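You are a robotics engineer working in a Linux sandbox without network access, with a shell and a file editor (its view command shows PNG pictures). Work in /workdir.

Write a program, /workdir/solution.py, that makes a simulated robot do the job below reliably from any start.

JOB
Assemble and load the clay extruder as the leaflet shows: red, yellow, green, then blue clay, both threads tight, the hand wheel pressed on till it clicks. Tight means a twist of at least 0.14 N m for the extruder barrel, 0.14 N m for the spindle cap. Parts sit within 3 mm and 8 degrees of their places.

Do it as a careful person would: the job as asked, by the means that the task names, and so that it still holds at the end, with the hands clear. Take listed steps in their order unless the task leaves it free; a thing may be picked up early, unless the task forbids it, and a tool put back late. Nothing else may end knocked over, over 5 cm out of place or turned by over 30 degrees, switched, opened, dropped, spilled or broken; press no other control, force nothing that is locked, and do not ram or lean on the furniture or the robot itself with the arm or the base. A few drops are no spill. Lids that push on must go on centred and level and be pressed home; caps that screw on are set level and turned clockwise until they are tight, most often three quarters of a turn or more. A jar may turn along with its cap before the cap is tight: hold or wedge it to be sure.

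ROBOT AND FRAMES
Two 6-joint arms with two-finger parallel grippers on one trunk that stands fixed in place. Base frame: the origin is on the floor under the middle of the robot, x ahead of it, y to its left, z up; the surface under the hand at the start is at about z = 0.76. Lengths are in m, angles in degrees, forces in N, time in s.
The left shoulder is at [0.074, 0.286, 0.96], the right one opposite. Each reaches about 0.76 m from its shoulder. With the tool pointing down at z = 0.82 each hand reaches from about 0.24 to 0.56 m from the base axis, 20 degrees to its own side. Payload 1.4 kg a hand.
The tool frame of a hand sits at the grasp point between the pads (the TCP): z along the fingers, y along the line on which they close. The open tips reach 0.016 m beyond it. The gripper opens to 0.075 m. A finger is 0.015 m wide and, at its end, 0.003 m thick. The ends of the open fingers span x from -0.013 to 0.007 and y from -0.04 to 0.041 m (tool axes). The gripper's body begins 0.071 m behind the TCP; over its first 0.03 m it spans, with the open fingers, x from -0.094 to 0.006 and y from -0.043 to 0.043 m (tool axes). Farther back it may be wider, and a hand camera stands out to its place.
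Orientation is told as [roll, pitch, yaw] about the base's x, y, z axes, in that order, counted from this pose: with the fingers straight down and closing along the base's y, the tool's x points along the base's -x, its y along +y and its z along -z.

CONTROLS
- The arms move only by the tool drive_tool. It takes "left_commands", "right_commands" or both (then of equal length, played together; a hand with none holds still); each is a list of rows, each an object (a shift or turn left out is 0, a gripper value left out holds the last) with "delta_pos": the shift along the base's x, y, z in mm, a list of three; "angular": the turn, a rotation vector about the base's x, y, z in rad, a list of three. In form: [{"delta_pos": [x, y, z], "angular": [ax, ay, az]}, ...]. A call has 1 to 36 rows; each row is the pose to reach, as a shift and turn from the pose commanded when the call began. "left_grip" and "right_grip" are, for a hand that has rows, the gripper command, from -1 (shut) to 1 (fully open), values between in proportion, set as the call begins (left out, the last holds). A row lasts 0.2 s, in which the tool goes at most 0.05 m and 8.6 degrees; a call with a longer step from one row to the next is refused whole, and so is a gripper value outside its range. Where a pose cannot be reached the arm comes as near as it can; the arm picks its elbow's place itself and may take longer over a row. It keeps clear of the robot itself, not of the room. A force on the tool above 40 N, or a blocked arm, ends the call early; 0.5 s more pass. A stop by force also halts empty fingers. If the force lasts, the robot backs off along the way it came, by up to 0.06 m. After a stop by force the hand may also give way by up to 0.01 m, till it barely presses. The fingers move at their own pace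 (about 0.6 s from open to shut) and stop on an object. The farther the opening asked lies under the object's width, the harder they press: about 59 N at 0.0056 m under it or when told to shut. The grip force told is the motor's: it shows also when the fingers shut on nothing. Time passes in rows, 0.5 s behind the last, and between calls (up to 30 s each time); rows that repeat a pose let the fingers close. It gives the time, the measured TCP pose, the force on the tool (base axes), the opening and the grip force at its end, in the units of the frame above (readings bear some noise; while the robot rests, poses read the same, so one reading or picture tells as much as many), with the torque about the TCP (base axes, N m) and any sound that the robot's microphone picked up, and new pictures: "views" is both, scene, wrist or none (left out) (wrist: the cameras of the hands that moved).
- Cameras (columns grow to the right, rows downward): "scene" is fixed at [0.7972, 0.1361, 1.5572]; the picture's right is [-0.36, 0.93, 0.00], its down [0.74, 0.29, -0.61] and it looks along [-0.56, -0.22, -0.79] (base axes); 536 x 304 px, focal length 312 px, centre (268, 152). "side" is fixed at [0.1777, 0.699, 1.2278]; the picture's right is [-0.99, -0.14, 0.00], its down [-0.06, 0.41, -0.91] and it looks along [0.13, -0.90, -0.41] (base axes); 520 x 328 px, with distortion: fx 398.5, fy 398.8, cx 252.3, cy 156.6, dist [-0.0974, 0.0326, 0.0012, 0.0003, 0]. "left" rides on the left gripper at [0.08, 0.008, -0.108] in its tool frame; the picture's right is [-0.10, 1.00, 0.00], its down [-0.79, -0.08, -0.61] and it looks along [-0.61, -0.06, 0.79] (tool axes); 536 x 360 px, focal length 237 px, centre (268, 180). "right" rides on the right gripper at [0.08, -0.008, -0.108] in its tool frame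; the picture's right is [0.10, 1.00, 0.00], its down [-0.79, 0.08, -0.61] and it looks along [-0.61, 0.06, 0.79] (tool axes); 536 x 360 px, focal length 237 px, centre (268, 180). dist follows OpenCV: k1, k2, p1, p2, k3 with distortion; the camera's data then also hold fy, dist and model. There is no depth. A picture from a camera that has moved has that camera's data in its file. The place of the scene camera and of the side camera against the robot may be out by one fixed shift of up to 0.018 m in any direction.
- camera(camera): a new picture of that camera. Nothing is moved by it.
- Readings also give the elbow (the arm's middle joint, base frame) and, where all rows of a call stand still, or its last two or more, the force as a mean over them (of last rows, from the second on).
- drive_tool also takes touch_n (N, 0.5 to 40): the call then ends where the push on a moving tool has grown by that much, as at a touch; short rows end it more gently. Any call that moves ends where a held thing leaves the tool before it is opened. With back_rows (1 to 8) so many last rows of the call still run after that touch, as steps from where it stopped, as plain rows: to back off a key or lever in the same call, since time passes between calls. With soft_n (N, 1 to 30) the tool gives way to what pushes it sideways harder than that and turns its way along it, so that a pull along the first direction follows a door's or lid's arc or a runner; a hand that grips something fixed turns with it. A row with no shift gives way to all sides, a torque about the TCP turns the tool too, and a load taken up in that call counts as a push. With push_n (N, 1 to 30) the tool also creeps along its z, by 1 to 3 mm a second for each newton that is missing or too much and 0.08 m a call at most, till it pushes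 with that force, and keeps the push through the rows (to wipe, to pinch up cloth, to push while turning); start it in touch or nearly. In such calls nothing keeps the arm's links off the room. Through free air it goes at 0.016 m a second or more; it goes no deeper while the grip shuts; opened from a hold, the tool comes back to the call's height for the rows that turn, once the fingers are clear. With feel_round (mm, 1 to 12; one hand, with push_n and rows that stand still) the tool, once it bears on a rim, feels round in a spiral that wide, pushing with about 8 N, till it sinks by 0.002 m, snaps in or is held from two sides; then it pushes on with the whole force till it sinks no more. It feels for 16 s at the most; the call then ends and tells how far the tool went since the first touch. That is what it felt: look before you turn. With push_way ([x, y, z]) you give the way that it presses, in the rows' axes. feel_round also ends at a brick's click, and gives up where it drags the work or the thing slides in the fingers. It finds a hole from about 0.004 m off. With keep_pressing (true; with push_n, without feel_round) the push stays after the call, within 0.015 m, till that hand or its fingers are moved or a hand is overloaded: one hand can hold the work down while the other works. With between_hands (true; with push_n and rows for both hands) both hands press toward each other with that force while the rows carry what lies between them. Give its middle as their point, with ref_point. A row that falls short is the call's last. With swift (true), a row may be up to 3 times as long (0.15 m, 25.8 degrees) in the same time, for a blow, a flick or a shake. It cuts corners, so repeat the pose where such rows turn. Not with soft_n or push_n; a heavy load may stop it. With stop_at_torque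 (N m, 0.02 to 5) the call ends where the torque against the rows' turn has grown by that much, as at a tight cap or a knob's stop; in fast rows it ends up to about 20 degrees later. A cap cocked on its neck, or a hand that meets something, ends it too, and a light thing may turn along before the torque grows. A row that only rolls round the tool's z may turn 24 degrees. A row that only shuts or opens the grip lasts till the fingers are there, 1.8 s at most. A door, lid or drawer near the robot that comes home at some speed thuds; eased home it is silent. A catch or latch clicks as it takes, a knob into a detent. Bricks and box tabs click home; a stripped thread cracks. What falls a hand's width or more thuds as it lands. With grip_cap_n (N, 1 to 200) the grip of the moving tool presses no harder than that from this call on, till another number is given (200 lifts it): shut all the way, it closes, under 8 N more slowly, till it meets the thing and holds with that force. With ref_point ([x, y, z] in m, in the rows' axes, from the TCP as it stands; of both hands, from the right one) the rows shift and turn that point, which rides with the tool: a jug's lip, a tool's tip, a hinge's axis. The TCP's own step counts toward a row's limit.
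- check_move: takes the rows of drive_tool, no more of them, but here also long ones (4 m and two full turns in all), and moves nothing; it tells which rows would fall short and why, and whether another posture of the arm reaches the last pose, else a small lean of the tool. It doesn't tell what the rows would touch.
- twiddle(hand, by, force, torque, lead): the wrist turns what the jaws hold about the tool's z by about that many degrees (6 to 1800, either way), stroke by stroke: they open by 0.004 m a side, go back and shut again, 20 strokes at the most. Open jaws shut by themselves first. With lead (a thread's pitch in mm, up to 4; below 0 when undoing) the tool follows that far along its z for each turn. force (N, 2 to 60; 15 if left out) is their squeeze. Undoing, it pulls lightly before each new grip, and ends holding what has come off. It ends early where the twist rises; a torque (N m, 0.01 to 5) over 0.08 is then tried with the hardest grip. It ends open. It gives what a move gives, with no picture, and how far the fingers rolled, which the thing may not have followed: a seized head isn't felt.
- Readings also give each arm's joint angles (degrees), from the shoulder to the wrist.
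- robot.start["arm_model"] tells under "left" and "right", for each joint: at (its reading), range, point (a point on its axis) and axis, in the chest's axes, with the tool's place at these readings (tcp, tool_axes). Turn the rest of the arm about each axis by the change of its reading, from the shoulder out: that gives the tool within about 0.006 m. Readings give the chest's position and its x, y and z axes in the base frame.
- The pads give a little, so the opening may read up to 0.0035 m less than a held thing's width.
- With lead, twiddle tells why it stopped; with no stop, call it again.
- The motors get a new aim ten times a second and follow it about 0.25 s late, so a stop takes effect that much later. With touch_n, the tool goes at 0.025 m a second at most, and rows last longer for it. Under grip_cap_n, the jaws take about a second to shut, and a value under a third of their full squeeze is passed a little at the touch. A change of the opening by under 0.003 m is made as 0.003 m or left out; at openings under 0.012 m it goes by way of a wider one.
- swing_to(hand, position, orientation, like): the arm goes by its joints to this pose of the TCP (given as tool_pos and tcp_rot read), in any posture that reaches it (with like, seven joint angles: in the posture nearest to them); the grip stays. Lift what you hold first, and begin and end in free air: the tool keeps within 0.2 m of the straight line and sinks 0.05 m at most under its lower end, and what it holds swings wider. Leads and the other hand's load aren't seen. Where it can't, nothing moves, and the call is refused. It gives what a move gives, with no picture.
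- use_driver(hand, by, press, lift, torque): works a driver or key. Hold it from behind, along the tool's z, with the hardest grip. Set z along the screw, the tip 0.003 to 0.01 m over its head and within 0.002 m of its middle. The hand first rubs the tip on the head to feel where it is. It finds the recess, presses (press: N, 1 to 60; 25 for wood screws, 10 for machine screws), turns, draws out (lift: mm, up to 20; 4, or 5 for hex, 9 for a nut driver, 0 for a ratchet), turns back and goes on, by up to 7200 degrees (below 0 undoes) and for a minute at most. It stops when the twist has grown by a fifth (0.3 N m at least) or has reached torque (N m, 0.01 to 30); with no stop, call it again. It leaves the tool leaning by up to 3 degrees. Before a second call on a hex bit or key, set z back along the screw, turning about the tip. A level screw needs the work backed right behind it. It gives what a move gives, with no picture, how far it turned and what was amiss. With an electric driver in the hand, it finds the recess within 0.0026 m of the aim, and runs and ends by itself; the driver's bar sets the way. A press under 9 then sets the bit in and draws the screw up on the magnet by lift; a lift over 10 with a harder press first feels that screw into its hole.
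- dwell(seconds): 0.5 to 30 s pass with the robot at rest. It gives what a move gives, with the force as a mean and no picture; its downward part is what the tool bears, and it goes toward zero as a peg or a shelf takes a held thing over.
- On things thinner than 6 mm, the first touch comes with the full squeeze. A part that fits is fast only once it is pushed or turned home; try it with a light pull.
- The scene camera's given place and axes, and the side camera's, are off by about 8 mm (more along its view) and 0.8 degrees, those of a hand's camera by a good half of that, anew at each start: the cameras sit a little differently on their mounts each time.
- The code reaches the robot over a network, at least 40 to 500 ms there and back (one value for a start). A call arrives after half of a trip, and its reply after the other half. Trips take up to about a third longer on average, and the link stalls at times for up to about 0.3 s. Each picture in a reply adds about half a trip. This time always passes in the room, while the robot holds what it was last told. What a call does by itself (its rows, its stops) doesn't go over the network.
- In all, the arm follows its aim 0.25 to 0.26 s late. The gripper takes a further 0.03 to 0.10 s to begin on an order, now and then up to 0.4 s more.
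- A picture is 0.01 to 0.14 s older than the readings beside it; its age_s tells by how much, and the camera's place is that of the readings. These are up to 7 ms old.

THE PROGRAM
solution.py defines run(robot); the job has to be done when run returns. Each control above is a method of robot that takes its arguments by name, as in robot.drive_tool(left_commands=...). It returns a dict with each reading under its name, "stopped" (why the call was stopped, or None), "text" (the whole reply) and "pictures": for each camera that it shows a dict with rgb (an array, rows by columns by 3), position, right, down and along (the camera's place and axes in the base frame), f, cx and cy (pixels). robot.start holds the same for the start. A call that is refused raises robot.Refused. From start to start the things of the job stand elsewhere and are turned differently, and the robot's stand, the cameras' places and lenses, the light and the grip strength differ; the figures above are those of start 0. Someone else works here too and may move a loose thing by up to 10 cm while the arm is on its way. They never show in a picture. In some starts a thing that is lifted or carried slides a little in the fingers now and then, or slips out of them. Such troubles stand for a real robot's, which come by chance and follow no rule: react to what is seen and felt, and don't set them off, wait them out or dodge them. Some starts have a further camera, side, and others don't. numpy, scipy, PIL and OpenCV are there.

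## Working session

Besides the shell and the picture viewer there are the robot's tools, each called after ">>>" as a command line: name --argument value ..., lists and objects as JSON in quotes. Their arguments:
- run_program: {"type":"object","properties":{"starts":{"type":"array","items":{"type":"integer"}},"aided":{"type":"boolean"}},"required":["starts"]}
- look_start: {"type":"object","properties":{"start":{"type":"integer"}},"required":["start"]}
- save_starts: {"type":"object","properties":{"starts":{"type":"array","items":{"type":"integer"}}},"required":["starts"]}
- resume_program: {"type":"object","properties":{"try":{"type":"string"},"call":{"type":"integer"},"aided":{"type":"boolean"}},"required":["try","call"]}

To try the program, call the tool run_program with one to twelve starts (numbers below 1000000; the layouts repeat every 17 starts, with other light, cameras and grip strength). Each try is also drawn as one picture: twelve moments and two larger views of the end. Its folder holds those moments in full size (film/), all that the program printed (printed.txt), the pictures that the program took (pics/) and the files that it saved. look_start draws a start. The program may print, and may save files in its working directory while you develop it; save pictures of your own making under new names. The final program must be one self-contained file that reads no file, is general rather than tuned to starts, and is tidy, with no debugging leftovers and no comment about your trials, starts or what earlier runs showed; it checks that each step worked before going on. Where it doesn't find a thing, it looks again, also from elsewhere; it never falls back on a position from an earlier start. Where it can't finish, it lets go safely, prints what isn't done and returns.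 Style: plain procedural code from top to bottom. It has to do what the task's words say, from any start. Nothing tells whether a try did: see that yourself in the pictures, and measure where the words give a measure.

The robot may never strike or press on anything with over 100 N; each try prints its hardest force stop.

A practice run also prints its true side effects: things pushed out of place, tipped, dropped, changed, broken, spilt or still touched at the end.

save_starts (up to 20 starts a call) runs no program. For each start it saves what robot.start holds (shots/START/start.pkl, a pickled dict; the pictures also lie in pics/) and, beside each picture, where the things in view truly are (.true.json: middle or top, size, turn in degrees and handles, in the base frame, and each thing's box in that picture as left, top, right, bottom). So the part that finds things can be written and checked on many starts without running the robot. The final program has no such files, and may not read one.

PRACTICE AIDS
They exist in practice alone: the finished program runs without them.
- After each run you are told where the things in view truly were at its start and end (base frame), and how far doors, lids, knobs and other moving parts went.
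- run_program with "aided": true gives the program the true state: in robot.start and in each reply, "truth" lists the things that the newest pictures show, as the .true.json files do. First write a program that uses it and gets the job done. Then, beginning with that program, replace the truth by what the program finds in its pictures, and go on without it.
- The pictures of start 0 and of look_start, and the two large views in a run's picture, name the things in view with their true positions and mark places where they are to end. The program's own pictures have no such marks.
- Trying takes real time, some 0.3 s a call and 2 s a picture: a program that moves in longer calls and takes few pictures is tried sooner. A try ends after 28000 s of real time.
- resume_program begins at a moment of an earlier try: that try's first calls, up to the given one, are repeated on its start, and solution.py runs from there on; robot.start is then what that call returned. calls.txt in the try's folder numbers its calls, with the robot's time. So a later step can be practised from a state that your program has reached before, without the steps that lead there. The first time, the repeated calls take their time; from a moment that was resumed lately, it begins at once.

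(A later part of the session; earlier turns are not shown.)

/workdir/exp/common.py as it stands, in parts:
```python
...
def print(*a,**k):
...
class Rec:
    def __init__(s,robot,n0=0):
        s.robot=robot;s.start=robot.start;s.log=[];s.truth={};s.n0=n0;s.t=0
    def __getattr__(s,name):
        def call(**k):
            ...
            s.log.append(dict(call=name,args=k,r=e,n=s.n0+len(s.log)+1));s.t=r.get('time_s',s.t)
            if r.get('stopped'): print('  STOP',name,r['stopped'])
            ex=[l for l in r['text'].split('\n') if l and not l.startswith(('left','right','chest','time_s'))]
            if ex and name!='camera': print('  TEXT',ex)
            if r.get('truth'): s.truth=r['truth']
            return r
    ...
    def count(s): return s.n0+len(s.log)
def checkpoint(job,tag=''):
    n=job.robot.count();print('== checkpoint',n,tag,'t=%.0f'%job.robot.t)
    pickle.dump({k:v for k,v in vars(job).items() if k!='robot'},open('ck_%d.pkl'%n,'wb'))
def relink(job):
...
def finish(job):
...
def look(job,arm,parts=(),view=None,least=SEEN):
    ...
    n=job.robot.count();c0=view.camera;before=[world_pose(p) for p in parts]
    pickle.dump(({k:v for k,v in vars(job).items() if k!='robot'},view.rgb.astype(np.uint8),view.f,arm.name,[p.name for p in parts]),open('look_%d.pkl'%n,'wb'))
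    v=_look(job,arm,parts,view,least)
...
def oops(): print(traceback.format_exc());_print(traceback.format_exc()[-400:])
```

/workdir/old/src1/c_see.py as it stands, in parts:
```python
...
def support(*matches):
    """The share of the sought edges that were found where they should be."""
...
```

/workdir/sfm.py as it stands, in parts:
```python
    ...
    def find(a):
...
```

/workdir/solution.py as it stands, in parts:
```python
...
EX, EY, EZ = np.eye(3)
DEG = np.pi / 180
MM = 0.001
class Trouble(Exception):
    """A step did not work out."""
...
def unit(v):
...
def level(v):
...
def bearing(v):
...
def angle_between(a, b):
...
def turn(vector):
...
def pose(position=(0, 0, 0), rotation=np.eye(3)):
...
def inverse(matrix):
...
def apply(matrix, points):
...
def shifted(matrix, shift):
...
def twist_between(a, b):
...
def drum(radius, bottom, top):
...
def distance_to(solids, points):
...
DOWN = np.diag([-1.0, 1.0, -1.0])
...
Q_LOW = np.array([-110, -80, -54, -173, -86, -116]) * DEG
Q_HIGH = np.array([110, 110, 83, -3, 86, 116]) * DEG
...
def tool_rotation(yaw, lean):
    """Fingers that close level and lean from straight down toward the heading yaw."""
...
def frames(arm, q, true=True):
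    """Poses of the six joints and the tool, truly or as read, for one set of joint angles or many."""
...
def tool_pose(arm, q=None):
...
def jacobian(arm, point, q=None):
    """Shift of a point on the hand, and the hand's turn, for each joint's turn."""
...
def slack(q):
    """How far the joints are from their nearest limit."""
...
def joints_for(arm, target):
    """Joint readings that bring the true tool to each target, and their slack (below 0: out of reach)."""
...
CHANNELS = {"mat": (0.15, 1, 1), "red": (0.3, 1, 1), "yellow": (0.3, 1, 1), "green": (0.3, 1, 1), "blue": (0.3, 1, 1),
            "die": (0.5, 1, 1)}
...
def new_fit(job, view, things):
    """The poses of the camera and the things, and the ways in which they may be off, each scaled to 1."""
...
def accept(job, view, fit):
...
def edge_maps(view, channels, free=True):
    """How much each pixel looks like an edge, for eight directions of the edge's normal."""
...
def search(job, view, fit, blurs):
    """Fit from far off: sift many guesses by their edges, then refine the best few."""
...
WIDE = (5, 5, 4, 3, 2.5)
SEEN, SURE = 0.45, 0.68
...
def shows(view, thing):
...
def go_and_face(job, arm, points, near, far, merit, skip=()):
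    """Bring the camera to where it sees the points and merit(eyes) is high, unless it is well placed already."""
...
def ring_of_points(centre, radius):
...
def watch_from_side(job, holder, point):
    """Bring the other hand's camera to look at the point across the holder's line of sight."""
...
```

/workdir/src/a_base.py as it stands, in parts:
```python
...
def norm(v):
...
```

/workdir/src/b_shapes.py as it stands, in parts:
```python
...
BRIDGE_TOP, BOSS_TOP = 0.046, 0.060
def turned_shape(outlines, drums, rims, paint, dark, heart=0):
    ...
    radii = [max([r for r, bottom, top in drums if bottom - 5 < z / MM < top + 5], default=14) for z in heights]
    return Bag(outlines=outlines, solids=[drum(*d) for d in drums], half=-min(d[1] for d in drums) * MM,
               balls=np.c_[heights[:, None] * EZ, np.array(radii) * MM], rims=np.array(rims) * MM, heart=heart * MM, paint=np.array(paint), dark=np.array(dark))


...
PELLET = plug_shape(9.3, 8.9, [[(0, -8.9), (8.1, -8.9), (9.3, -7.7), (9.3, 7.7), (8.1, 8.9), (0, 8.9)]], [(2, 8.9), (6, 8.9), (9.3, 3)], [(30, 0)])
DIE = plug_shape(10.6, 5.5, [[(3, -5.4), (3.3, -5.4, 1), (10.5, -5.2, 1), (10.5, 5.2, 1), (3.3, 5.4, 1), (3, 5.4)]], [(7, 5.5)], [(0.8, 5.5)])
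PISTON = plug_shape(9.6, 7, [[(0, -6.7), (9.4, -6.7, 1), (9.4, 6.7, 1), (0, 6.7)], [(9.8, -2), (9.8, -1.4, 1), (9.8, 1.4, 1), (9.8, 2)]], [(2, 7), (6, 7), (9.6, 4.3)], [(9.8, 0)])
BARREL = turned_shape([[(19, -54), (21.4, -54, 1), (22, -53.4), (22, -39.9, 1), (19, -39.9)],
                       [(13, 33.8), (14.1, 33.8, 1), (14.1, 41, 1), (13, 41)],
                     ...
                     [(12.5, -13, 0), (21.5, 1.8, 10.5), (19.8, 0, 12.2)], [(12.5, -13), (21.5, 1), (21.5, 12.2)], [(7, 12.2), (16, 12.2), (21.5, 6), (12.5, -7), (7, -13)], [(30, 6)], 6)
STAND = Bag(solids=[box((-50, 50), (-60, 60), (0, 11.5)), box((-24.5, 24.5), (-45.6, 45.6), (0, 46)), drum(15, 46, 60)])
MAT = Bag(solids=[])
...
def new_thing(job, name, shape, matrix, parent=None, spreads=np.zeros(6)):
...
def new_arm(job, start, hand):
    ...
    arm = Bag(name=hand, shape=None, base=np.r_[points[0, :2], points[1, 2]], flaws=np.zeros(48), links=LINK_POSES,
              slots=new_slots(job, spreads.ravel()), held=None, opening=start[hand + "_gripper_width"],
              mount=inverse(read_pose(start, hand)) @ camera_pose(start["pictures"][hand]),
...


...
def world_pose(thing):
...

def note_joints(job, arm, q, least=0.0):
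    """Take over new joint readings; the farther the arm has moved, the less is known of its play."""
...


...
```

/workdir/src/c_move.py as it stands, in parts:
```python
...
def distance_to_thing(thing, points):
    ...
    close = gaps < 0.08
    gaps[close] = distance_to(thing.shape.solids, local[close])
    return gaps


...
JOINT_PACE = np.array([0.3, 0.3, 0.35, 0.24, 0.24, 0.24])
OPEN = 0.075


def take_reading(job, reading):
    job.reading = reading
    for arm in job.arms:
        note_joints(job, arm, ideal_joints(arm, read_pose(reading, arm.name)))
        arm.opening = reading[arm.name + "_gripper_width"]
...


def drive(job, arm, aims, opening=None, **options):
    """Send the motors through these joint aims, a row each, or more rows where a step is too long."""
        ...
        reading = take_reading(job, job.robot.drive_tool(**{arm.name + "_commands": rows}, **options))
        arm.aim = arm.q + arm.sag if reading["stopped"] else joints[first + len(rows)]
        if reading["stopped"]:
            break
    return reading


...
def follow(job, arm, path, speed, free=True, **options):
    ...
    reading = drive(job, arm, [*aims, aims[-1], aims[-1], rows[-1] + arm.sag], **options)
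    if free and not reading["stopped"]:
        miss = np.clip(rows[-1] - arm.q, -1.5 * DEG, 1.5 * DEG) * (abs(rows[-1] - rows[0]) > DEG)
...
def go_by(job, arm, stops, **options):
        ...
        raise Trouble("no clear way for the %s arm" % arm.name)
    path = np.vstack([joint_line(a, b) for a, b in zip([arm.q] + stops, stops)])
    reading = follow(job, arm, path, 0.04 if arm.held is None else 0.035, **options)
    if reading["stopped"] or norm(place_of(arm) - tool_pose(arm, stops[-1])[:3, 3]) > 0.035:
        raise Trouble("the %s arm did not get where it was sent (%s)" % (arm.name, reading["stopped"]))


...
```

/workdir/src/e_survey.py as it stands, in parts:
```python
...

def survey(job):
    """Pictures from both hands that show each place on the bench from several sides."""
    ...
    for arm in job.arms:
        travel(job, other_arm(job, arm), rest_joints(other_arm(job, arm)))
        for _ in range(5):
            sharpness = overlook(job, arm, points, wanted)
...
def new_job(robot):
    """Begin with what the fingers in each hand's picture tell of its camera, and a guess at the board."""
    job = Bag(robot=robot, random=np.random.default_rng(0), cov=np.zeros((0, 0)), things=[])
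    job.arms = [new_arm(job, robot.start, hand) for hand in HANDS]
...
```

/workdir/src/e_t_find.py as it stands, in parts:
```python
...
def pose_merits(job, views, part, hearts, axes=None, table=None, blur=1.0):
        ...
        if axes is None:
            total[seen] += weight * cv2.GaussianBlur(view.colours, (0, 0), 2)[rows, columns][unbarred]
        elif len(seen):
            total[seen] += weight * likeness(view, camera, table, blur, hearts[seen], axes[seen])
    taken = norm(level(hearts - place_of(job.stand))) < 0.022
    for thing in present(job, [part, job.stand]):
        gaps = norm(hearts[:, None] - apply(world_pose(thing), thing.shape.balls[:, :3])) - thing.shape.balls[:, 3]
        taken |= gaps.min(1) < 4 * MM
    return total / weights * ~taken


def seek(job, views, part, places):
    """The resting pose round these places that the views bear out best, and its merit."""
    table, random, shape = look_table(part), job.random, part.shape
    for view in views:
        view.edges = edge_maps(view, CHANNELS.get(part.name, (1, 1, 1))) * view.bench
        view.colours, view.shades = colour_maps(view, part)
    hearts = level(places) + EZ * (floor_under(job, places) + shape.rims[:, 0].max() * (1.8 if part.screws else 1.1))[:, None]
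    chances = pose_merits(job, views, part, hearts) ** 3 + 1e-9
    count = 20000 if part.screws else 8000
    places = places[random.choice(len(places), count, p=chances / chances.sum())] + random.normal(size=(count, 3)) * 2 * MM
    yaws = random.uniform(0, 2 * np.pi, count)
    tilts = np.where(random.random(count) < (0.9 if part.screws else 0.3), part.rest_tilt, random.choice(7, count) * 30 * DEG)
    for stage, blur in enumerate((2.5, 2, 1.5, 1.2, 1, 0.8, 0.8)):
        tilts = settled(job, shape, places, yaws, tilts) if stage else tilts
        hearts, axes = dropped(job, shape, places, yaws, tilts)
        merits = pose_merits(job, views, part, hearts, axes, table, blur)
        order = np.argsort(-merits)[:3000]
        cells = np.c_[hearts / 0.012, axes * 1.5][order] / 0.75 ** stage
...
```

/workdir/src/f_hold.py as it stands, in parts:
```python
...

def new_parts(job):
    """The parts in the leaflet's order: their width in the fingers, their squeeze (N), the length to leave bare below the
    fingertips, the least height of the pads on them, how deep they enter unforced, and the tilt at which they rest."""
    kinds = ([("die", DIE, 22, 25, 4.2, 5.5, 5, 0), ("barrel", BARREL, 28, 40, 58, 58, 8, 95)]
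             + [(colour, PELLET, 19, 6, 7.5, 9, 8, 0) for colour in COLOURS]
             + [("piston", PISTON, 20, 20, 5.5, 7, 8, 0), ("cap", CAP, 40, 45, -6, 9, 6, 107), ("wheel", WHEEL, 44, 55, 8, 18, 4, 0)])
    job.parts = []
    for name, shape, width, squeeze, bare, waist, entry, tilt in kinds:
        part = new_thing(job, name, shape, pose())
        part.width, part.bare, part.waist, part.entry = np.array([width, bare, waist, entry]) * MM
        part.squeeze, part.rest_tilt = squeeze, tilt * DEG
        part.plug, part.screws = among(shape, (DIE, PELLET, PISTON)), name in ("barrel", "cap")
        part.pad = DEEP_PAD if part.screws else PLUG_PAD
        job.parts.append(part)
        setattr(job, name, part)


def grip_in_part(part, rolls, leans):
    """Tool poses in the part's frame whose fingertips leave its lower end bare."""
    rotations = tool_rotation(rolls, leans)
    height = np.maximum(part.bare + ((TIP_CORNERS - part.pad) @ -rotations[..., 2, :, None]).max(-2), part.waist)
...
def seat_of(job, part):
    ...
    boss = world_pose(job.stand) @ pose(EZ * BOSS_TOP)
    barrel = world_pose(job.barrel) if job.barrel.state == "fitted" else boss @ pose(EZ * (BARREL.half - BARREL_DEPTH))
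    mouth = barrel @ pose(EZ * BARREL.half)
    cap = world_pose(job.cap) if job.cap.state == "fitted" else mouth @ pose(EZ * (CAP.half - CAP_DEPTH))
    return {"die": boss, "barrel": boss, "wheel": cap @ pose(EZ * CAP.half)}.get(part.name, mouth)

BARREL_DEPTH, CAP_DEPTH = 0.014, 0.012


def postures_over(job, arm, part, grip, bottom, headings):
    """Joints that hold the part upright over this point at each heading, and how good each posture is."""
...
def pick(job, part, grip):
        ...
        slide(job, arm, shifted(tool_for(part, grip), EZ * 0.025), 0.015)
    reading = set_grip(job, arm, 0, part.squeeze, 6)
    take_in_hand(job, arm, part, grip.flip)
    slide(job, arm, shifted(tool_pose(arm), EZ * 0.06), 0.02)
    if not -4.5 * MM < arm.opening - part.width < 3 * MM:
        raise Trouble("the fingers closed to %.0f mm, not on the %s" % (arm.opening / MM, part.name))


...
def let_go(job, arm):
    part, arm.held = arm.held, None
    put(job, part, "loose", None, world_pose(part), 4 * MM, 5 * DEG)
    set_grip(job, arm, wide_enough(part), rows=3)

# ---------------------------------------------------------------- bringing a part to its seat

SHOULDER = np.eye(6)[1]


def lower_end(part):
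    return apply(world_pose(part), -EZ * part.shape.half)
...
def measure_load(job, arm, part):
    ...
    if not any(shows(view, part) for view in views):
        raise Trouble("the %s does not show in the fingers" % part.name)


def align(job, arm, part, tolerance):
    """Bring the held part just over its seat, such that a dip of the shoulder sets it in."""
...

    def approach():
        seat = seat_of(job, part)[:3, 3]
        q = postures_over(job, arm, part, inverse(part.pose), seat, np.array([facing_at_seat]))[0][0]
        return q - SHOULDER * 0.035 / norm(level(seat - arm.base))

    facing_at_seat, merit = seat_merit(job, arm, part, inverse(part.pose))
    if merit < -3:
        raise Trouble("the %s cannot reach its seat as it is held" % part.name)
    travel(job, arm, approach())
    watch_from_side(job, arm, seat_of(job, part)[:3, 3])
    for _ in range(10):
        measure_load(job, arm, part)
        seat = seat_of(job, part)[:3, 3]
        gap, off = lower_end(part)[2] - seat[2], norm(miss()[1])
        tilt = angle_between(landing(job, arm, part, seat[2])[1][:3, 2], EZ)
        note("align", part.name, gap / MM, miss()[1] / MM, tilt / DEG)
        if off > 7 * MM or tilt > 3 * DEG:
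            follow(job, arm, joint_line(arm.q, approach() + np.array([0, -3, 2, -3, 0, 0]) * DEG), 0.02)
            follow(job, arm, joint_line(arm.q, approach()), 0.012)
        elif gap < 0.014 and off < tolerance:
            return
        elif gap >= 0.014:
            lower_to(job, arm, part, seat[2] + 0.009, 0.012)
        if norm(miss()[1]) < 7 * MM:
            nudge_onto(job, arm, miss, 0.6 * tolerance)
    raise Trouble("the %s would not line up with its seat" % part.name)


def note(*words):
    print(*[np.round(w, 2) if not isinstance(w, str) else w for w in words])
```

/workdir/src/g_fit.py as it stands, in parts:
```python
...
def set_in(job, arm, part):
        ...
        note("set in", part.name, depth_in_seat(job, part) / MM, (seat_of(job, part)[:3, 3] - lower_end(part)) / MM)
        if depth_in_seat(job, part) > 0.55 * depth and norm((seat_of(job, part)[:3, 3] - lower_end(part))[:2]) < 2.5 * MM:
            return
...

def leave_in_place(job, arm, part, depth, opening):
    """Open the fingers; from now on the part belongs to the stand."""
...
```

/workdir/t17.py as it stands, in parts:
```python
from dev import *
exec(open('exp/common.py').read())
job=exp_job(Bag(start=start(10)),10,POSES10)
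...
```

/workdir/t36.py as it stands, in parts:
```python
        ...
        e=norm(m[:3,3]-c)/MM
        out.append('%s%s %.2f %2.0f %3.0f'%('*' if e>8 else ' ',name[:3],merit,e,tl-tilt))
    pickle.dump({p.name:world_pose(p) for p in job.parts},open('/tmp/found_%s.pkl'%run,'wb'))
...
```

```bash
cd /workdir && python - <<'E'
s=open('src/e_t_find.py').read()
s=s.replace("total[seen] += weight * cv2.GaussianBlur(view.colours, (0, 0), 2)[rows, columns][unbarred]","""spots = cv2.GaussianBlur(view.colours, (0, 0), 3) - cv2.GaussianBlur(view.colours, (0, 0), 12 if part.plug else 24)
            total[seen] += weight * np.maximum(spots[rows, columns][unbarred], 0)""")
open('src/e_t_find.py','w').write(s)
s=open('t36.py').read()
s=s.replace("        out.append(","        if e>8: out.append('(local %.2f)'%seek(job,job.views,part,P[norm((P-c)[:,:2])<.01+abs(part.shape.heart)])[1])\n        out.append(")
open('t36.py','w').write(s)
E
export OMP_NUM_THREADS=1 OPENBLAS_NUM_THREADS=1; (python t36.py 0 2 > /tmp/d0.txt 2>&1 & python t36.py 1 2 > /tmp/d1.txt 2>&1; wait; cat /tmp/d0.txt /tmp/d1.txt | cut -c1-7,57-);  python cl.py pellet,barrel,cap,wheel 2 0,5,11,15,4,6
```

```text
031:0  8| cap 0.25  1  -1| whe 0.21  0   3| bar 0.25  2  -0| yel 0.34  1   0| die 0.49  1   0| pis 0.27  0   0 23s
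031:2  0| cap 0.26  1  -1| whe 0.30  1   0| bar 0.18  1  -0| yel 0.38  0   0| die 0.31  1   0| pis 0.28  1   0 27s
031:5  0| cap 0.26  1  -1| whe 0.23  0   0| bar 0.17  1  -0| yel 0.43  1   0| die 0.49  1   0| pis 0.26  1   0 23s
031:7  0| cap 0.33  1  -1| whe 0.25  0   0| bar 0.22  1   0| yel 0.55  1   0| die 0.36  1   0| pis 0.19  6 -22 25s
031:9  0| cap 0.32  1  -1| whe 0.22  0   0| bar 0.19  0   1| yel 0.34  0   0| die 0.41  1   0| pis 0.28  0   0 23s
031:11 0| cap 0.27  1   0| whe 0.25  0   0| bar 0.18  1  -1| yel 0.48  1  -0| die 0.48  1   0| pis 0.10  3 -87 28s
030:4  0| cap 0.22  1  -1| whe 0.21  1   0| bar 0.15  3  -0| yel 0.38  1   0| die 0.32  2   0| pis 0.27  2   0 27s
032:14 0| cap 0.27  1  -1| whe 0.34  0   0| bar 0.22  1  -0| yel 0.36  1  90| die 0.49  1   0|(local 0.10)|*pis 0.09 197 -56 25s
032:16 0| cap 0.29  1  -1| whe 0.23  0   0| bar 0.21  1  -0| yel 0.39  1   0| die 0.29  1   0| pis 0.28  0   0 22s
032:17 0| cap 0.24  1  -1| whe 0.37  1   0| bar 0.20  1  -0| yel 0.37  1   0| die 0.52  1   0| pis 0.27  0   0 22s
032:25 0|(local 0.31)|*cap 0.31 34  -1| whe 0.24  1   1| bar 0.12  4   0| yel 0.50  1   0| die 0.25  1   0| pis 0.26  0   0 24s
031:1  0| cap 0.34  1  -1| whe 0.28  1   0| bar 0.23  1   0| yel 0.46  0   0| die 0.30  1   0| pis 0.33  1   0 26s
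031:3  0| cap 0.28  1  -1| whe 0.28  0   0| bar 0.28  0  -1| yel 0.49  0   0| die 0.25  2  34| pis 0.32  1   0 22s
031:6  0| cap 0.32  1  -1| whe 0.28  0   0| bar 0.22  0  -1| yel 0.55  0   0| die 0.27  1   0| pis 0.29  1   0 25s
031:8  0| cap 0.28  1  -1| whe 0.36  1   1| bar 0.19  2   1| yel 0.47  1   0| die 0.41  1   0| pis 0.22  1   0 25s
031:10 0| cap 0.32  0  -1| whe 0.36  0   0| bar 0.20  1  -0| yel 0.44  1   0| die 0.55  1   0| pis 0.28  1   0 29s
031:12 0| cap 0.30  0   0| whe 0.25  1   0| bar 0.16  1   1| yel 0.52  1   0| die 0.47  0  -1| pis 0.30  1   0 22s
032:13 0| cap 0.33  0  -1| whe 0.26  1   0| bar 0.22  2   0| yel 0.50  1   0| die 0.36  1   0| pis 0.27  1   0 23s
032:15 0| cap 0.25  1  -1| whe 0.33  1   0| bar 0.12  1   1| yel 0.47  1   0| die 0.28  1   0| pis 0.14  1  -0 23s
032:21 0| cap 0.27  2  -1| whe 0.29  0   0| bar 0.18  3  -0| yel 0.41  0   0| die 0.38  2   0| pis 0.26  1   0 24s
032:20 0| cap 0.19  2  -1| whe 0.34  0   0| bar 0.25  1  -1| yel 0.36  2   0| die 0.28  2  33| pis 0.33  1   0 24s
032:28 0| cap 0.28  1  -0| whe 0.32  1   0| bar 0.15  1  -1| yel 0.44  1  -0| die 0.39  1   0| pis 0.14  1  -0 24s
0 cap 0.19 [ 1.1  0.6 -0.2] 106 107 81 170.0 [0.16, 0.16]
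0 wheel 0.39 [0.1 0.2 0.1] 0 0 33 -34.0 [0.15, 0.18]
0 blue 0.46 [ 1.5 -0.7  1.3] 29 20 180 -98.0 [0.19, 0.2]
0 red 0.58 [ 0.4  0.1 -0. ] 0 0 -172 -68.0 [0.17, 0.2]
0 barrel 0.17 [ 0.4  1.6 -0.4] 95 95 -4 -78.0 [0.17, 0.19]
5 cap 0.30 [ 0.3 -0.2 -0.2] 106 107 44 42.0 [0.15, 0.17]
5 red 0.56 [-0.3 -0.3 -0. ] 0 0 106 -32.0 [0.18, 0.18]
5 yellow 0.53 [-0.5 -0.6 -0.1] 0 0 -48 -19.0 [0.16, 0.2]
5 wheel 0.33 [-0.2 -0.   0. ] 0 0 -150 -155.0 [0.16, 0.15]
5 barrel 0.21 [ 0.5  0.2 -0.4] 95 95 -80 -81.0 [0.15, 0.15]
11 cap 0.34 [-0.2  0.7  0.3] 97 97 100 101.0 [0.16, 0.19]
11 wheel 0.28 [0.1 0.2 0.1] 0 0 -69 71.0 [0.17, 0.16]
11 yellow 0.45 [ 0.9  1.5 -0.7] 90 90 176 90.0 [0.17, 0.2]
11 red 0.60 [ 0.3 -0.  -0. ] 0 0 163 -94.0 [0.17, 0.16]
11 barrel 0.21 [0.4 1.2 0.3] 95 96 150 82.0 [0.19, 0.16]
15 wheel 0.24 [ 0.1 -0.7  0. ] 0 0 -167 0.0 [0.17, 0.16]
15 red 0.59 [ 0.3 -0.5 -0. ] 0 0 57 -66.0 [0.16, 0.16]
15 green 0.58 [ 1.  -0.2 -0. ] 0 0 30 -25.0 [0.17, 0.18]
15 cap 0.25 [ 0.6  0.  -0. ] 106 107 -178 -100.0 [0.15, 0.15]
15 barrel 0.24 [0.9 0.7 0. ] 97 97 -161 -97.0 [0.16, 0.2]
4 wheel 0.27 [0.5 0.5 0.1] 0 0 13 115.0 [0.15, 0.15]
4 yellow 0.51 [ 0.2  0.3 -0.1] 0 0 134 -126.0 [0.16, 0.18]
4 cap 0.28 [0.1 1.  0.1] 115 116 165 161.0 [0.17, 0.19]
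4 red 0.57 [ 2.   1.5 -0.7] 90 90 2 89.0 [0.24, 0.24]
6 cap 0.30 [ 0.1 -0.4 -0.2] 107 107 105 56.0 [0.15, 0.15]
6 wheel 0.23 [-0.  -0.3  0. ] 0 0 36 82.0 [0.16, 0.2]
6 green 0.49 [1.2 0.4 0.3] 29 26 -6 39.0 [0.17, 0.19]
6 red 0.61 [ 0.2 -0.7 -0. ] 0 0 177 17.0 [0.17, 0.19]
6 barrel 0.18 [ 0.8 -0.4 -0.4] 95 95 49 -27.0 [0.16, 0.15]
```

```bash
cd /workdir && python - <<'E'
def sub(f,a,b,n=1):
    s=open(f).read();assert s.count(a)>=1,(f,a);open(f,'w').write(s.replace(a,b) if n==0 else s.replace(a,b,n))
# the glass tube is a body too
sub('src/b_shapes.py',"STAND = Bag(","STAND = Bag(")
sub('src/b_shapes.py',"return Bag(outlines=outlines, solids=[drum(*d) for d in drums],","return Bag(outlines=outlines, solids=[drum(*d) for d in drums], glass=[],")
sub('src/b_shapes.py',"STAND = Bag(solids=[","BARREL.glass = [drum(19, -40, -30), drum(14, -30, 54)]\nSTAND = Bag(glass=[], solids=[")
sub('src/c_move.py',"distance_to(thing.shape.solids, local[close])","distance_to(thing.shape.solids + thing.shape.glass, local[close])")
sub('src/b_shapes.py',"held=None, opening=","held=None, adrift=False, opening=")
# stops, slips and sounds
sub('src/c_move.py','''    job.reading = reading
''','''    job.reading = reading
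    job.clicked |= any(sound in str(reading.get("heard")) for sound in ("snap", "click"))
''')
sub('src/c_move.py','''def drive(job, arm, aims, opening=None, **options):''','''def lost_load(arm):
    return arm.held is not None and arm.opening < arm.held.width - 6 * MM


def drive(job, arm, aims, opening=None, may_stop=False, **options):''')
sub('src/c_move.py','''        arm.aim = arm.q + arm.sag if reading["stopped"] else joints[first + len(rows)]
        if reading["stopped"]:
            break
    return reading
''','''        stop = reading["stopped"] or next((reading[key] for key in reading if "out of reach" in key), None)
        arm.aim, arm.adrift = (arm.q + arm.sag, True) if stop else (joints[first + len(rows)], arm.adrift)
        if lost_load(arm):
            raise Trouble("the %s slipped out of the fingers" % arm.held.name)
        if stop and not may_stop:
            raise Trouble("the %s arm was stopped: %s" % (arm.name, stop))
    return reading


def reset_aim(job, arm):
    """After a stop the commanded pose is not known exactly; a swing on the spot sets it anew."""
    arm.aim = np.clip(arm.q + arm.sag, Q_LOW, Q_HIGH)
    tool = frames(arm, arm.aim, False)[6]
    angles = Rotation.from_matrix(tool[:3, :3] @ DOWN).as_euler("xyz", degrees=True)
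    take_reading(job, job.robot.swing_to(hand=arm.name, position=tool[:3, 3].tolist(), orientation=angles.tolist(),
                                         like=list(job.reading[arm.name + "_joint angles"])))
    arm.adrift = False
''')
sub('src/c_move.py','''    if free and not reading["stopped"]:''','''    if free:''')
sub('src/c_move.py','''    path = np.vstack([joint_line(a, b) for a, b in zip([arm.q] + stops, stops)])
    reading = follow(job, arm, path, 0.04 if arm.held is None else 0.035, **options)
    if reading["stopped"] or norm(place_of(arm) - tool_pose(arm, stops[-1])[:3, 3]) > 0.035:
        raise Trouble("the %s arm did not get where it was sent (%s)" % (arm.name, reading["stopped"]))
''','''    if arm.adrift:
        reset_aim(job, arm)
    path = np.vstack([joint_line(a, b) for a, b in zip([arm.q] + stops, stops)])
    follow(job, arm, path, 0.04 if arm.held is None else 0.035, **options)
    if norm(place_of(arm) - tool_pose(arm, stops[-1])[:3, 3]) > 0.035:
        arm.adrift = True
        raise Trouble("the %s arm did not get where it was sent" % arm.name)


def park(job, arm):
    if abs(arm.q - rest_joints(arm)).max() > 8 * DEG:
        travel(job, arm, rest_joints(arm))


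def lift_clear(job, arm):
    """Raise the hand by the shoulder alone till it is clear of everything."""
    path = arm.q - SHOULDER * np.arange(0, 18, 0.5)[:, None] * DEG
    gaps = np.minimum(clearance(job, arm, path, skip=[other_arm(job, arm)], floor=0.02), 0.018)
    if gaps.argmax():
        follow(job, arm, path[:gaps.argmax() + 2], 0.015, free=False)
''')
sub('src/c_move.py',"OPEN = 0.075\n","SHOULDER = np.eye(6)[1]\nOPEN = 0.075\n")
sub('src/f_hold.py',"SHOULDER = np.eye(6)[1]\n\n\n","\n")
sub('src/e_survey.py',"things=[])","things=[], views=[], clicked=False)")
sub('src/e_survey.py',"        travel(job, other_arm(job, arm), rest_joints(other_arm(job, arm)))\n","        park(job, other_arm(job, arm))\n")
sub('src/e_survey.py','''def survey(job):''','''def find_stand(job):
    """Find the stand anew on the known board."""
    for attempt in range(6):
        arm = job.arms[attempt % 2]
        points = floor_points(job, 0.04)
        overlook(job, arm, points, np.exp(-norm(points - place_of(job.stand)) / 0.1))
        view = look(job, arm, least=SURE)
        if view.good and view.support["stand"] > SURE:
            return
        before = world_pose(job.stand)
        for spot in teal_spots(view):
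            for yaw in np.array([0, 30, -30, 60, -60, 90]) * DEG:
                put(job, job.stand, "loose", job.board, pose(spot, turn(yaw * EZ) @ before[:3, :3]), [0.015, 0.015, 0], [0, 0, 12 * DEG])
                fit = search(job, view, new_fit(job, view, [job.board, job.stand]), WIDE)
                if fit.matches[1].support > SURE:
                    return accept(job, view, fit)
        put(job, job.stand, "loose", job.board, before, [3 * MM, 3 * MM, 0], [0, 0, 3 * DEG])
    raise Trouble("the stand is nowhere to be seen")


def survey(job):''')
s=open('src/e_t_find.py').read()
s+='''

def lay(job, part, matrix):
    """Take note of the pose in which the part was found."""
    tilt = 1 if abs(matrix[2, 2]) > 0.999 else 2.5 if part.screws else 5
    put(job, part, "loose", job.board, matrix, np.array([2, 2, 0.8]) * MM, tilt * DEG)


def loose_parts(job):
    return [part for part in (getattr(job, name) for name in SOUGHT_FIRST) if part.state in ("loose", "lost")]


def find_parts(job):
    """Survey the bench and seek all loose parts on it."""
    job.views = survey(job)
    for part in loose_parts(job):
        part.state = "lost"
    for part in loose_parts(job):
        matrix, merit = seek(job, job.views, part, floor_points(job, 0.004))
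        note("survey", part.name, merit, matrix[:3, 3] / MM, angle_between(matrix[:3, 2], EZ) / DEG)
        if merit > 0.6 * part.least_merit:
            lay(job, part, matrix)


def locate(job, part):
    """Make sure by close looks how the part and its neighbours lie. Where it is not there, seek it farther off."""
    places = floor_points(job, 0.004)
    for attempt in range(9):
        if part.state == "lost" and attempt % 3 == 0:
            find_parts(job)
        if part.state == "lost":
            lay(job, part, seek(job, job.views, part, places)[0])
        heart, views = apply(world_pose(part), EZ * part.shape.heart), []
        middle = (heart + place_of(part)) / 2
        for _ in range(2):
            views.append(keep_view(job, look(job, come_close(job, middle, views))))
        job.views += views
        for other in loose_parts(job):
            distances = norm(level(places - apply(world_pose(other), EZ * other.shape.heart)))
            if other.state == "loose" and norm(place_of(other) - middle) < 0.11:
                matrix, merit = seek(job, views, other, np.vstack([places[distances < 0.015]] * 5 + [places[distances < 0.13]]))
                note("close", other.name, merit, (matrix[:3, 3] - place_of(other)) / MM, angle_between(matrix[:3, 2], EZ) / DEG)
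                if merit > other.least_merit:
                    lay(job, other, matrix)
                elif other is part:
                    part.state = "lost"
        if part.state == "loose" and norm(place_of(part) - middle) < 0.05:
            return
    raise Trouble("the %s is nowhere to be seen" % part.name)
'''
open('src/e_t_find.py','w').write(s)
s=open('src/f_hold.py').read()
a=s.index('def new_parts');b=s.index('def grip_in_part')
s=s[:a]+'''def new_parts(job):
    """The parts in the leaflet's order. In mm: the width in the fingers, the length to leave bare below the fingertips,
    the least height of the pads, the depth in the seat unforced and at home. Then the squeeze in N, the tilt at rest,
    and the least merit of a true find."""
    kinds = [("die", DIE, (22, 4.2, 5.5, 5, 5.5), 25, 0, 0.2), ("barrel", BARREL, (28, 58, 58, 8, 14), 40, 95, 0.12),
             *[(colour, PELLET, (19, 7.5, 9, 8, 88 - 18 * i), 6, 0, 0.28) for i, colour in enumerate(COLOURS)],
             ("piston", PISTON, (20, 5.5, 7, 8, 16), 20, 0, 0.115), ("cap", CAP, (40, -6, 9, 6, 12), 45, 107, 0.14),
             ("wheel", WHEEL, (44, 8, 18, 8, 10), 55, 0, 0.15)]
    job.parts = []
    for name, shape, lengths, squeeze, tilt, least_merit in kinds:
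        part = new_thing(job, name, shape, pose())
        part.width, part.bare, part.waist, part.entry, part.home = np.array(lengths) * MM
        part.squeeze, part.rest_tilt, part.least_merit = squeeze, tilt * DEG, least_merit
        part.plug, part.screws = among(shape, (DIE, PELLET, PISTON)), name in ("barrel", "cap")
        part.pad, part.turned = DEEP_PAD if part.screws else PLUG_PAD, 0.0
        job.parts.append(part)
        setattr(job, name, part)


'''+s[b:]
s=s.replace("BARREL_DEPTH, CAP_DEPTH = 0.014, 0.012\n\n\n","").replace("BARREL_DEPTH","job.barrel.home").replace("CAP_DEPTH","job.cap.home")
s=s.replace('''    reading = set_grip(job, arm, 0, part.squeeze, 6)
    take_in_hand(job, arm, part, grip.flip)
    slide(job, arm, shifted(tool_pose(arm), EZ * 0.06), 0.02)
    if not -4.5 * MM < arm.opening - part.width < 3 * MM:
        raise Trouble("the fingers closed to %.0f mm, not on the %s" % (arm.opening / MM, part.name))
''','''    note("pick", part.name, attempt, shift / MM)
    if norm(shift) > 5 * MM:
        raise Trouble("the fingers would not come round the %s" % part.name)
    close_on(job, arm, part, part.squeeze)
    take_in_hand(job, arm, part, grip.flip)
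    slide(job, arm, shifted(tool_pose(arm), EZ * 0.06), 0.02)


def close_on(job, arm, part, squeeze):
    """Shut the fingers till they rest, and check that it is on the part."""
    for rows in (6, 3, 3, 3):
        if set_grip(job, arm, 0, squeeze, rows)[arm.name + "_grasp_force"] > 0.5 * min(squeeze, 20) or arm.opening < 0.01:
            break
    note("closed", part.name, arm.opening / MM, job.reading[arm.name + "_grasp_force"], rows)
    if not -4.5 * MM < arm.opening - part.width < 2.5 * MM:
        raise Trouble("the fingers closed to %.0f mm, not on the %s" % (arm.opening / MM, part.name))
''')
s=s.replace('put(job, part, "loose", None, world_pose(part), 4 * MM, 5 * DEG)','put(job, part, "loose", job.board, world_pose(part), 4 * MM, 5 * DEG)')
s=s.replace('''# ---------------------------------------------------------------- bringing''','''def fetch(job, part):
    """Get the part into a hand that can take it to its seat, laying it down on the way if need be."""
    for _ in range(4):
        if part.state != "held":
            locate(job, part)
            grip = choose_grip(job, part)
            note("grip", part.name, grip.arm.name, grip.lean, grip.merit, part.seat_merits.get((grip.arm.name, grip.lean), -9))
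            pick(job, part, grip)
        if seat_merit(job, part.parent, part, inverse(part.pose))[1] > -3:
            return
        set_down(job, part.parent, part)
    raise Trouble("no grip on the %s reaches its seat" % part.name)


# ---------------------------------------------------------------- bringing''')
s=s.replace('''        raise Trouble("the %s does not show in the fingers" % part.name)
''','''        raise Trouble("the %s does not show in the fingers" % part.name)
    if not any(shows(view, job.stand) for view in views):
        raise Trouble("the stand is not where it was")
''')
a=s.index('    def approach():');b=s.index('def note')
s=s[:a]+'''    def approach():
        seat, grip = seat_of(job, part)[:3, 3], inverse(part.pose)
        facing_at_seat, merit = seat_merit(job, arm, part, grip)
        if merit < -3:
            raise Trouble("the %s cannot reach its seat as it is held" % part.name)
        q = postures_over(job, arm, part, grip, seat, np.array([facing_at_seat]))[0][0]
        return q - SHOULDER * 0.035 / norm(level(seat - arm.base))

    if norm(lower_end(part) - seat_of(job, part)[:3, 3]) > 0.025:
        travel(job, arm, approach())
    watch_from_side(job, arm, seat_of(job, part)[:3, 3])
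    for _ in range(12):
        measure_load(job, arm, part)
        seat = seat_of(job, part)[:3, 3]
        gap, off = lower_end(part)[2] - seat[2], norm(miss()[1])
        tilt = angle_between(landing(job, arm, part, seat[2])[1][:3, 2], EZ)
        note("align", part.name, gap / MM, miss()[1] / MM, tilt / DEG)
        if gap < 0.014 and off < tolerance and tilt < 3 * DEG:
            return
        if gap < 0.004:
            lower_to(job, arm, part, seat[2] + 0.012, 0.012, free=False)
        if off > 7 * MM or tilt > 3 * DEG:
            goal = approach()
            follow(job, arm, joint_line(arm.q, goal + np.array([0, -3, 2, -3, 0, 0]) * DEG), 0.02)
            follow(job, arm, joint_line(arm.q, goal), 0.012)
        elif gap >= 0.014:
            lower_to(job, arm, part, seat[2] + 0.009, 0.012)
        if norm(miss()[1]) < 7 * MM:
            nudge_onto(job, arm, miss, 0.6 * tolerance)
    raise Trouble("the %s would not line up with its seat" % part.name)


'''+s[b:]
open('src/f_hold.py','w').write(s)
s=open('src/g_fit.py').read()
s=s.replace("depth_in_seat(job, part) > 0.55 * depth","depth_in_seat(job, part) > 0.65 * depth")
a=s.index('def leave_in_place')
s=s[:a]+'''def seat_part(job, part, depth, doubt_in_depth=MM):
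    """From now on the part belongs to the stand."""
    matrix = seat_of(job, part) @ pose(EZ * (part.shape.half - depth))
    put(job, part, "fitted", job.stand, matrix, [0.2 * MM, 0.2 * MM, doubt_in_depth], 0.2 * DEG)


def leave_in_place(job, arm, part):
    arm.held = None
    seat_part(job, part, part.entry if part.screws else depth_in_seat(job, part))
    set_grip(job, arm, wide_enough(part) if part.plug else OPEN, rows=2)
    lift_clear(job, arm)


def depth_seen(job, part):
    """How deep the part sits on its seat as both hands see it, or None if it does not show there."""
    seat = seat_of(job, part)
    part.state, views = "lost", []
    depths = np.arange(-3 * MM, part.home + 3 * MM, 0.5 * MM)
    hearts = apply(seat, np.outer(part.shape.half + part.shape.heart - depths, EZ))
    for arm in job.arms:
        face_seat(job, arm, part)
        views.append(keep_view(job, look(job, arm)))
    merits = pose_merits(job, views, part, hearts, np.tile(EZ, (len(hearts), 1)), ready(views, part))
    note("depth", part.name, depths[merits.argmax()] / MM, merits.max(), part.home / MM, merits[np.argmin(abs(depths - part.home))])
    if merits.max() > 0.7 * part.least_merit:
        seat_part(job, part, depths[merits.argmax()])
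        return depths[merits.argmax()]
    return None


def face_seat(job, arm, part):
    """Bring the camera to see the part on or in its seat."""
    top = apply(seat_of(job, part), EZ * (2 * part.shape.half - part.home))
    heart = apply(seat_of(job, part), EZ * (part.shape.half + part.shape.heart - part.home))
    rise = 0.6 if part.name in ("die", "piston") else 0.25
    point = top if part.name in ("die", "piston") else heart

    def merit(eyes):
        return -5 * norm(eyes - point) - 2 * abs(unit(eyes - point)[:, 2] - rise)

    points = np.vstack([point, ring_of_points(point, 0.015), ring_of_points(place_of(job.stand) + EZ * BRIDGE_TOP, 0.035)])
    go_and_face(job, arm, points, 0.13, 0.25, merit, job.parts + [job.stand])


def press(job, arm, point, forces):
    """Bear down at this point of the hand, harder and harder, till something clicks."""
    for force in forces:
        if not job.clicked:
            aims = [arm.q + arm.sag + bearing_down(arm, arm.q, point, share * force) for share in (0.85, 1, 1, 1)]
            drive(job, arm, aims, may_stop=True)
            note("press", force, job.reading[arm.name + "_force"], job.clicked)
    relax(job, arm)


def press_with_fingertips(job, part, forces):
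    """Set the shut fingertips on top of a part that sits too high, and bear down on it."""
    top, tip = apply(world_pose(part), EZ * part.shape.half), np.array([3, 0, 15.3]) * MM
    options = []
    for arm in job.arms:
        yaws, leans = np.meshgrid(bearing(top - arm.base) + np.array([-20, 0, 20]) * DEG, np.arange(0, 61, 10) * DEG)
        rotations = tool_rotation(yaws.ravel(), leans.ravel())
        q, room = joints_for(arm, pose(top - rotations @ tip, rotations))
        options += [(min(r, 15 * DEG) - 0.1 * lean, arm, one) for r, lean, one in zip(room, leans.ravel(), q)]
    _, arm, q = max(options, key=lambda option: option[0])
    reach = norm(level(top - arm.base))
    travel(job, arm, q - SHOULDER * 0.04 / reach, opening=0, grip_cap_n=200)
    look(job, arm)
    follow(job, arm, joint_line(arm.q, q - SHOULDER * 0.008 / reach), 0.01)

    def miss():
        way = jacobian(arm, top)[:3, 1]
        shift = apply(world_pose(part), EZ * part.shape.half) - apply(tool_pose(arm), tip)
        return top, shift - way * shift[2] / way[2], way

    look(job, arm)
    nudge_onto(job, arm, miss, MM)
    sink = apply(tool_pose(arm), tip)[2] - top[2] + min(part.home - depth_in_seat(job, part), 0.01)
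    follow(job, arm, joint_line(arm.q, arm.q + SHOULDER * sink / reach), 0.005, free=False)
    press(job, arm, tip, forces)
    lift_clear(job, arm)


# ---------------------------------------------------------------- screwing

THREAD, PITCH = 1080 * DEG, 2 * MM
PATH_STEP = 3 * DEG


def turning_range(job, arm, part, grip):
    """Joint angles for the longest clockwise stroke that the arm can make with this grip on the seated part."""
    headings = bearing(place_of(part) - arm.base) + np.arange(25, -26, -1) * PATH_STEP
    q, merit = postures_over(job, arm, part, grip, lower_end(part), headings)
    gaps = clearance(job, arm, q, hand_balls(OPEN), present(job), [part, other_arm(job, arm)])
    fine = (slack(q) > 8 * DEG) & (merit > -3) & (gaps > 0.012) & (abs(q[:, 4]) < 70 * DEG)
    run = max(np.split(np.arange(len(q)), np.flatnonzero(~fine)), key=len)
    return q[run[fine[run]]]


def stroke(job, arm, part, path, speed, force):
    """Turn the gripped part along the path, bearing down on it. Tells the twist at the end."""
    rows = paced(arm, np.vstack([arm.q, path[1:]]), speed)
    push = np.array([bearing_down(arm, q, part.pad, force) for q in rows])
    aims = rows[1:] + arm.sag + last_directions(rows) * arm.drag + push[1:]
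    before = tool_pose(arm)
    reading = drive(job, arm, [rows[0] + arm.sag + push[0], *aims, aims[-1]])
    angle = -twist_between(before, tool_pose(arm))[5]
    part.pose = shifted(part.pose, -EZ * np.clip(THREAD - part.turned, 0, max(angle, 0)) / (2 * np.pi) * PITCH)
    part.turned += angle
    note("stroke", part.turned / DEG, angle / DEG, reading[arm.name + "_ft_torque"][2], reading[arm.name + "_force"], arm.opening / MM)
    return reading[arm.name + "_ft_torque"][2]


def reach_round(job, part):
    """Bring the open hand that has the longest stroke round the seated part."""
    options = [(arm, grip_in_part(part, 0.0, lean * DEG), lean) for arm in job.arms for lean in range(40, 91, 10)]
    arm, grip, _ = max(options, key=lambda one: len(turning_range(job, one[0], part, one[1])) - abs(one[2] - 45) / 10)
    path = turning_range(job, arm, part, grip)
    note("turning", arm.name, _, len(path))
    if len(path) < 8:
        raise Trouble("neither hand can turn the %s" % part.name)
    park(job, other_arm(job, arm))
    tool = tool_pose(arm, path[len(path) // 2])
    travel(job, arm, joints_for(arm, shifted(tool, -tool[:3, 2] * 0.075))[0], opening=OPEN, grip_cap_n=200)
    view = look(job, arm)
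    if not shows(view, part) or not shows(view, job.stand):
        raise Trouble("the %s does not show on its seat" % part.name)
    path = turning_range(job, arm, part, grip)
    slide(job, arm, tool_pose(arm, path[len(path) // 2]), 0.015)
    return arm, grip


def is_tight(part, twists):
    """The joints' friction shows as a twist too, so only what rises well above the lightest twist counts."""
    rises = np.array(twists) - np.clip(min(twists, default=0), 0, 0.2)
    return (rises[-6:] > 0.35).sum() >= (2 if part.turned > THREAD else 5) or (rises[-10:] > 0.17).sum() >= 8


def screw_on(job, part):
    """Turn the seated part down its thread in long strokes, and then in short steps till it is tight."""
    arm, grip = reach_round(job, part)
    twists = []
    while not is_tight(part, twists):
        if part.turned > 1.7 * THREAD:
            part.turned = 0.9 * THREAD
            raise Trouble("the %s does not get tight" % part.name)
        path = turning_range(job, arm, part, grip)
        follow(job, arm, path[:norm(path - arm.q).argmin() + 1][::-1], 0.045)
        close_on(job, arm, part, 35)
        for _ in range(len(path) // 2):
            rest, loose = path[norm(path - arm.q).argmin():], int((THREAD - 55 * DEG - part.turned) / PATH_STEP)
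            if len(rest) < 4 or is_tight(part, twists):
                break
            if loose > 3:
                stroke(job, arm, part, rest[:loose + 1], 0.043, 3)
            else:
                twists.append(stroke(job, arm, part, rest[:4], 0.014, 8))
        relax(job, arm)
        set_grip(job, arm, OPEN)
    lift_clear(job, arm)
    doubt(job, job.stand, [1.5 * MM, 1.5 * MM, 0], [0, 0, 2 * DEG])
'''
open('src/g_fit.py','w').write(s)
s=open('src/e_t_find.py').read()
s=s.replace('''    taken = norm(level(hearts - place_of(job.stand))) < 0.022
    for thing in present(job, [part, job.stand]):
        gaps = norm(hearts[:, None] - apply(world_pose(thing), thing.shape.balls[:, :3])) - thing.shape.balls[:, 3]
        taken |= gaps.min(1) < 4 * MM
    return total / weights * ~taken
''','''    return total / weights


def vacant(job, part, hearts):
    """Which of these places are not taken by the boss or by another part."""
    free = norm(level(hearts - place_of(job.stand))) > 0.022
    for thing in present(job, [part, job.stand]):
        gaps = norm(hearts[:, None] - apply(world_pose(thing), thing.shape.balls[:, :3])) - thing.shape.balls[:, 3]
        free &= gaps.min(1) > 4 * MM
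    return free


def ready(views, part):
    """Work out the views' edges and colours for this part, and give its look table."""
    for view in views:
        view.edges = edge_maps(view, CHANNELS.get(part.name, (1, 1, 1))) * view.bench
        view.colours, view.shades = colour_maps(view, part)
    return look_table(part)
''')
s=s.replace('''    table, random, shape = look_table(part), job.random, part.shape
    for view in views:
        view.edges = edge_maps(view, CHANNELS.get(part.name, (1, 1, 1))) * view.bench
        view.colours, view.shades = colour_maps(view, part)
''','''    table, random, shape = ready(views, part), job.random, part.shape
''').replace("part, hearts) ** 3 + 1e-9","part, hearts) ** 3 * vacant(job, part, hearts) + 1e-9").replace("hearts, axes, table, blur)\n        order","hearts, axes, table, blur) * vacant(job, part, hearts)\n        order")
open('src/e_t_find.py','w').write(s)
open('src/h_job.py','w').write('''# ---------------------------------------------------------------- the job

PRESSES = (12, 17, 22, 28, 34, 40)


def mount(job, part):
    """Carry on with this part from whatever state it is in till it is home."""
    if part.state != "fitted":
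        fetch(job, part)
        arm, part.turned, job.clicked = part.parent, 0.0, False
        set_in(job, arm, part)
        if part is job.wheel:
            press(job, arm, part.pad, PRESSES)
        leave_in_place(job, arm, part)
    if part.screws:
        screw_on(job, part)
    for _ in range(3):
        depth = depth_seen(job, part)
        if depth is None:
            raise Trouble("the %s does not show in its place" % part.name)
        if depth > part.home - (4 if part.shape is PELLET else 2) * MM and (job.clicked or part is not job.wheel):
            return seat_part(job, part, part.home, 0.4 * MM)
        if part.screws:
            part.turned = THREAD - (part.home - depth - MM) / PITCH * 2 * np.pi
            break
        press_with_fingertips(job, part, PRESSES if part is job.wheel else (2, 3))
    raise Trouble("the %s is not home" % part.name)


def free_hands(job):
    """After trouble: give up a load that is gone, let go of all that is not carried, and lift the hands clear."""
    for arm in job.arms:
        if lost_load(arm):
            arm.held.state, arm.held = "lost", None
        if arm.held is None and job.reading[arm.name + "_grasp_force"] > 2 and arm.opening > 0.008:
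            set_grip(job, arm, min(arm.opening + 0.02, OPEN), rows=2)
        lift_clear(job, arm)


def regroup(job, part, attempt):
    """Make sure again of the stand and of where the part is."""
    free_hands(job)
    find_stand(job)
    if part.state == "held" and attempt % 2 == 0:
        set_down(job, part.parent, part)
    elif part.state in ("lost", "fitted"):
        depth_seen(job, part)


def persist(job, part):
    for attempt in range(10):
        try:
            if attempt:
                regroup(job, part, attempt)
            return mount(job, part)
        except (Trouble, job.robot.Refused) as trouble:
            print("%s: %s" % (part.name, trouble))
    raise Trouble("gave up on the %s" % part.name)


def withdraw(job):
    """Lay down what is still held and take both hands away."""
    for step in [free_hands] + [lambda job, arm=arm: arm.held and set_down(job, arm, arm.held) for arm in job.arms] \\
            + [lambda job, arm=arm: park(job, arm) for arm in job.arms]:
        try:
            step(job)
        except (Trouble, job.robot.Refused) as trouble:
            print("withdrawing: %s" % trouble)


def run(robot):
    job = new_job(robot)
    waiting = list(job.parts)
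    try:
        find_board(job)
        find_parts(job)
        while waiting:
            persist(job, waiting[0])
            print("%s is in place" % waiting.pop(0).name)
    except (Trouble, robot.Refused) as trouble:
        print("%s; not done: %s" % (trouble, ", ".join(part.name for part in waiting)))
    withdraw(job)
''')
sub('src/e_survey.py',"views=[], clicked=False)","views=[], clicked=False,\n              reading=robot.start)")
sub('exp/common.py',"s.robot=robot;","s.robot=robot;s.Refused=robot.Refused;")
sub('exp/common.py',"            if r.get('stopped'): print('  STOP',name,r['stopped'])\n","            if r.get('stopped'): print('  STOP',name,r['stopped'])\n            for kk in r:\n                if 'out of reach' in kk: print('  REACH',len(s.log)+s.n0,r[kk])\n")
sub('exp/common.py',"pickle.dump({k:v for k,v in vars(job).items() if k!='robot'},open('ck","pickle.dump({k:([] if k=='views' and not tag.startswith('survey') else v) for k,v in vars(job).items() if k!='robot'},open('ck")
sub('exp/common.py',"pickle.dump(({k:v for k,v in vars(job).items() if k!='robot'},view.rgb","pickle.dump(({k:v for k,v in vars(job).items() if k not in('robot','views')},view.rgb")
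open('exp/full.py','w').write('''_run,_persist,_mount,_new_job=run,persist,mount,new_job
JOB=[]
def new_job(robot):
    JOB.append(_new_job(robot));return JOB[0]
def mount(job,part):
    checkpoint(job,'mount '+part.name+' '+part.state)
    try: return _mount(job,part)
    except Trouble as e:
        print('!! TROUBLE',job.robot.count(),'t=%.0f'%job.robot.t,part.name,e,[f.name for f in traceback.extract_tb(e.__traceback__)][2:]);raise
def run(robot):
    r=Rec(robot)
    try: _run(r)
    except Exception: oops()
    finish(JOB[0]);print('== end t=%.0f cpu=%.0f'%(r.t,time.process_time()))
''')
E
python build.py exp/common.py exp/full.py && python -c "
import ast;ast.parse(open('solution.py').read())"; python -m pyflakes solution.py 2>/dev/null | head
```

```text
(no output)
```

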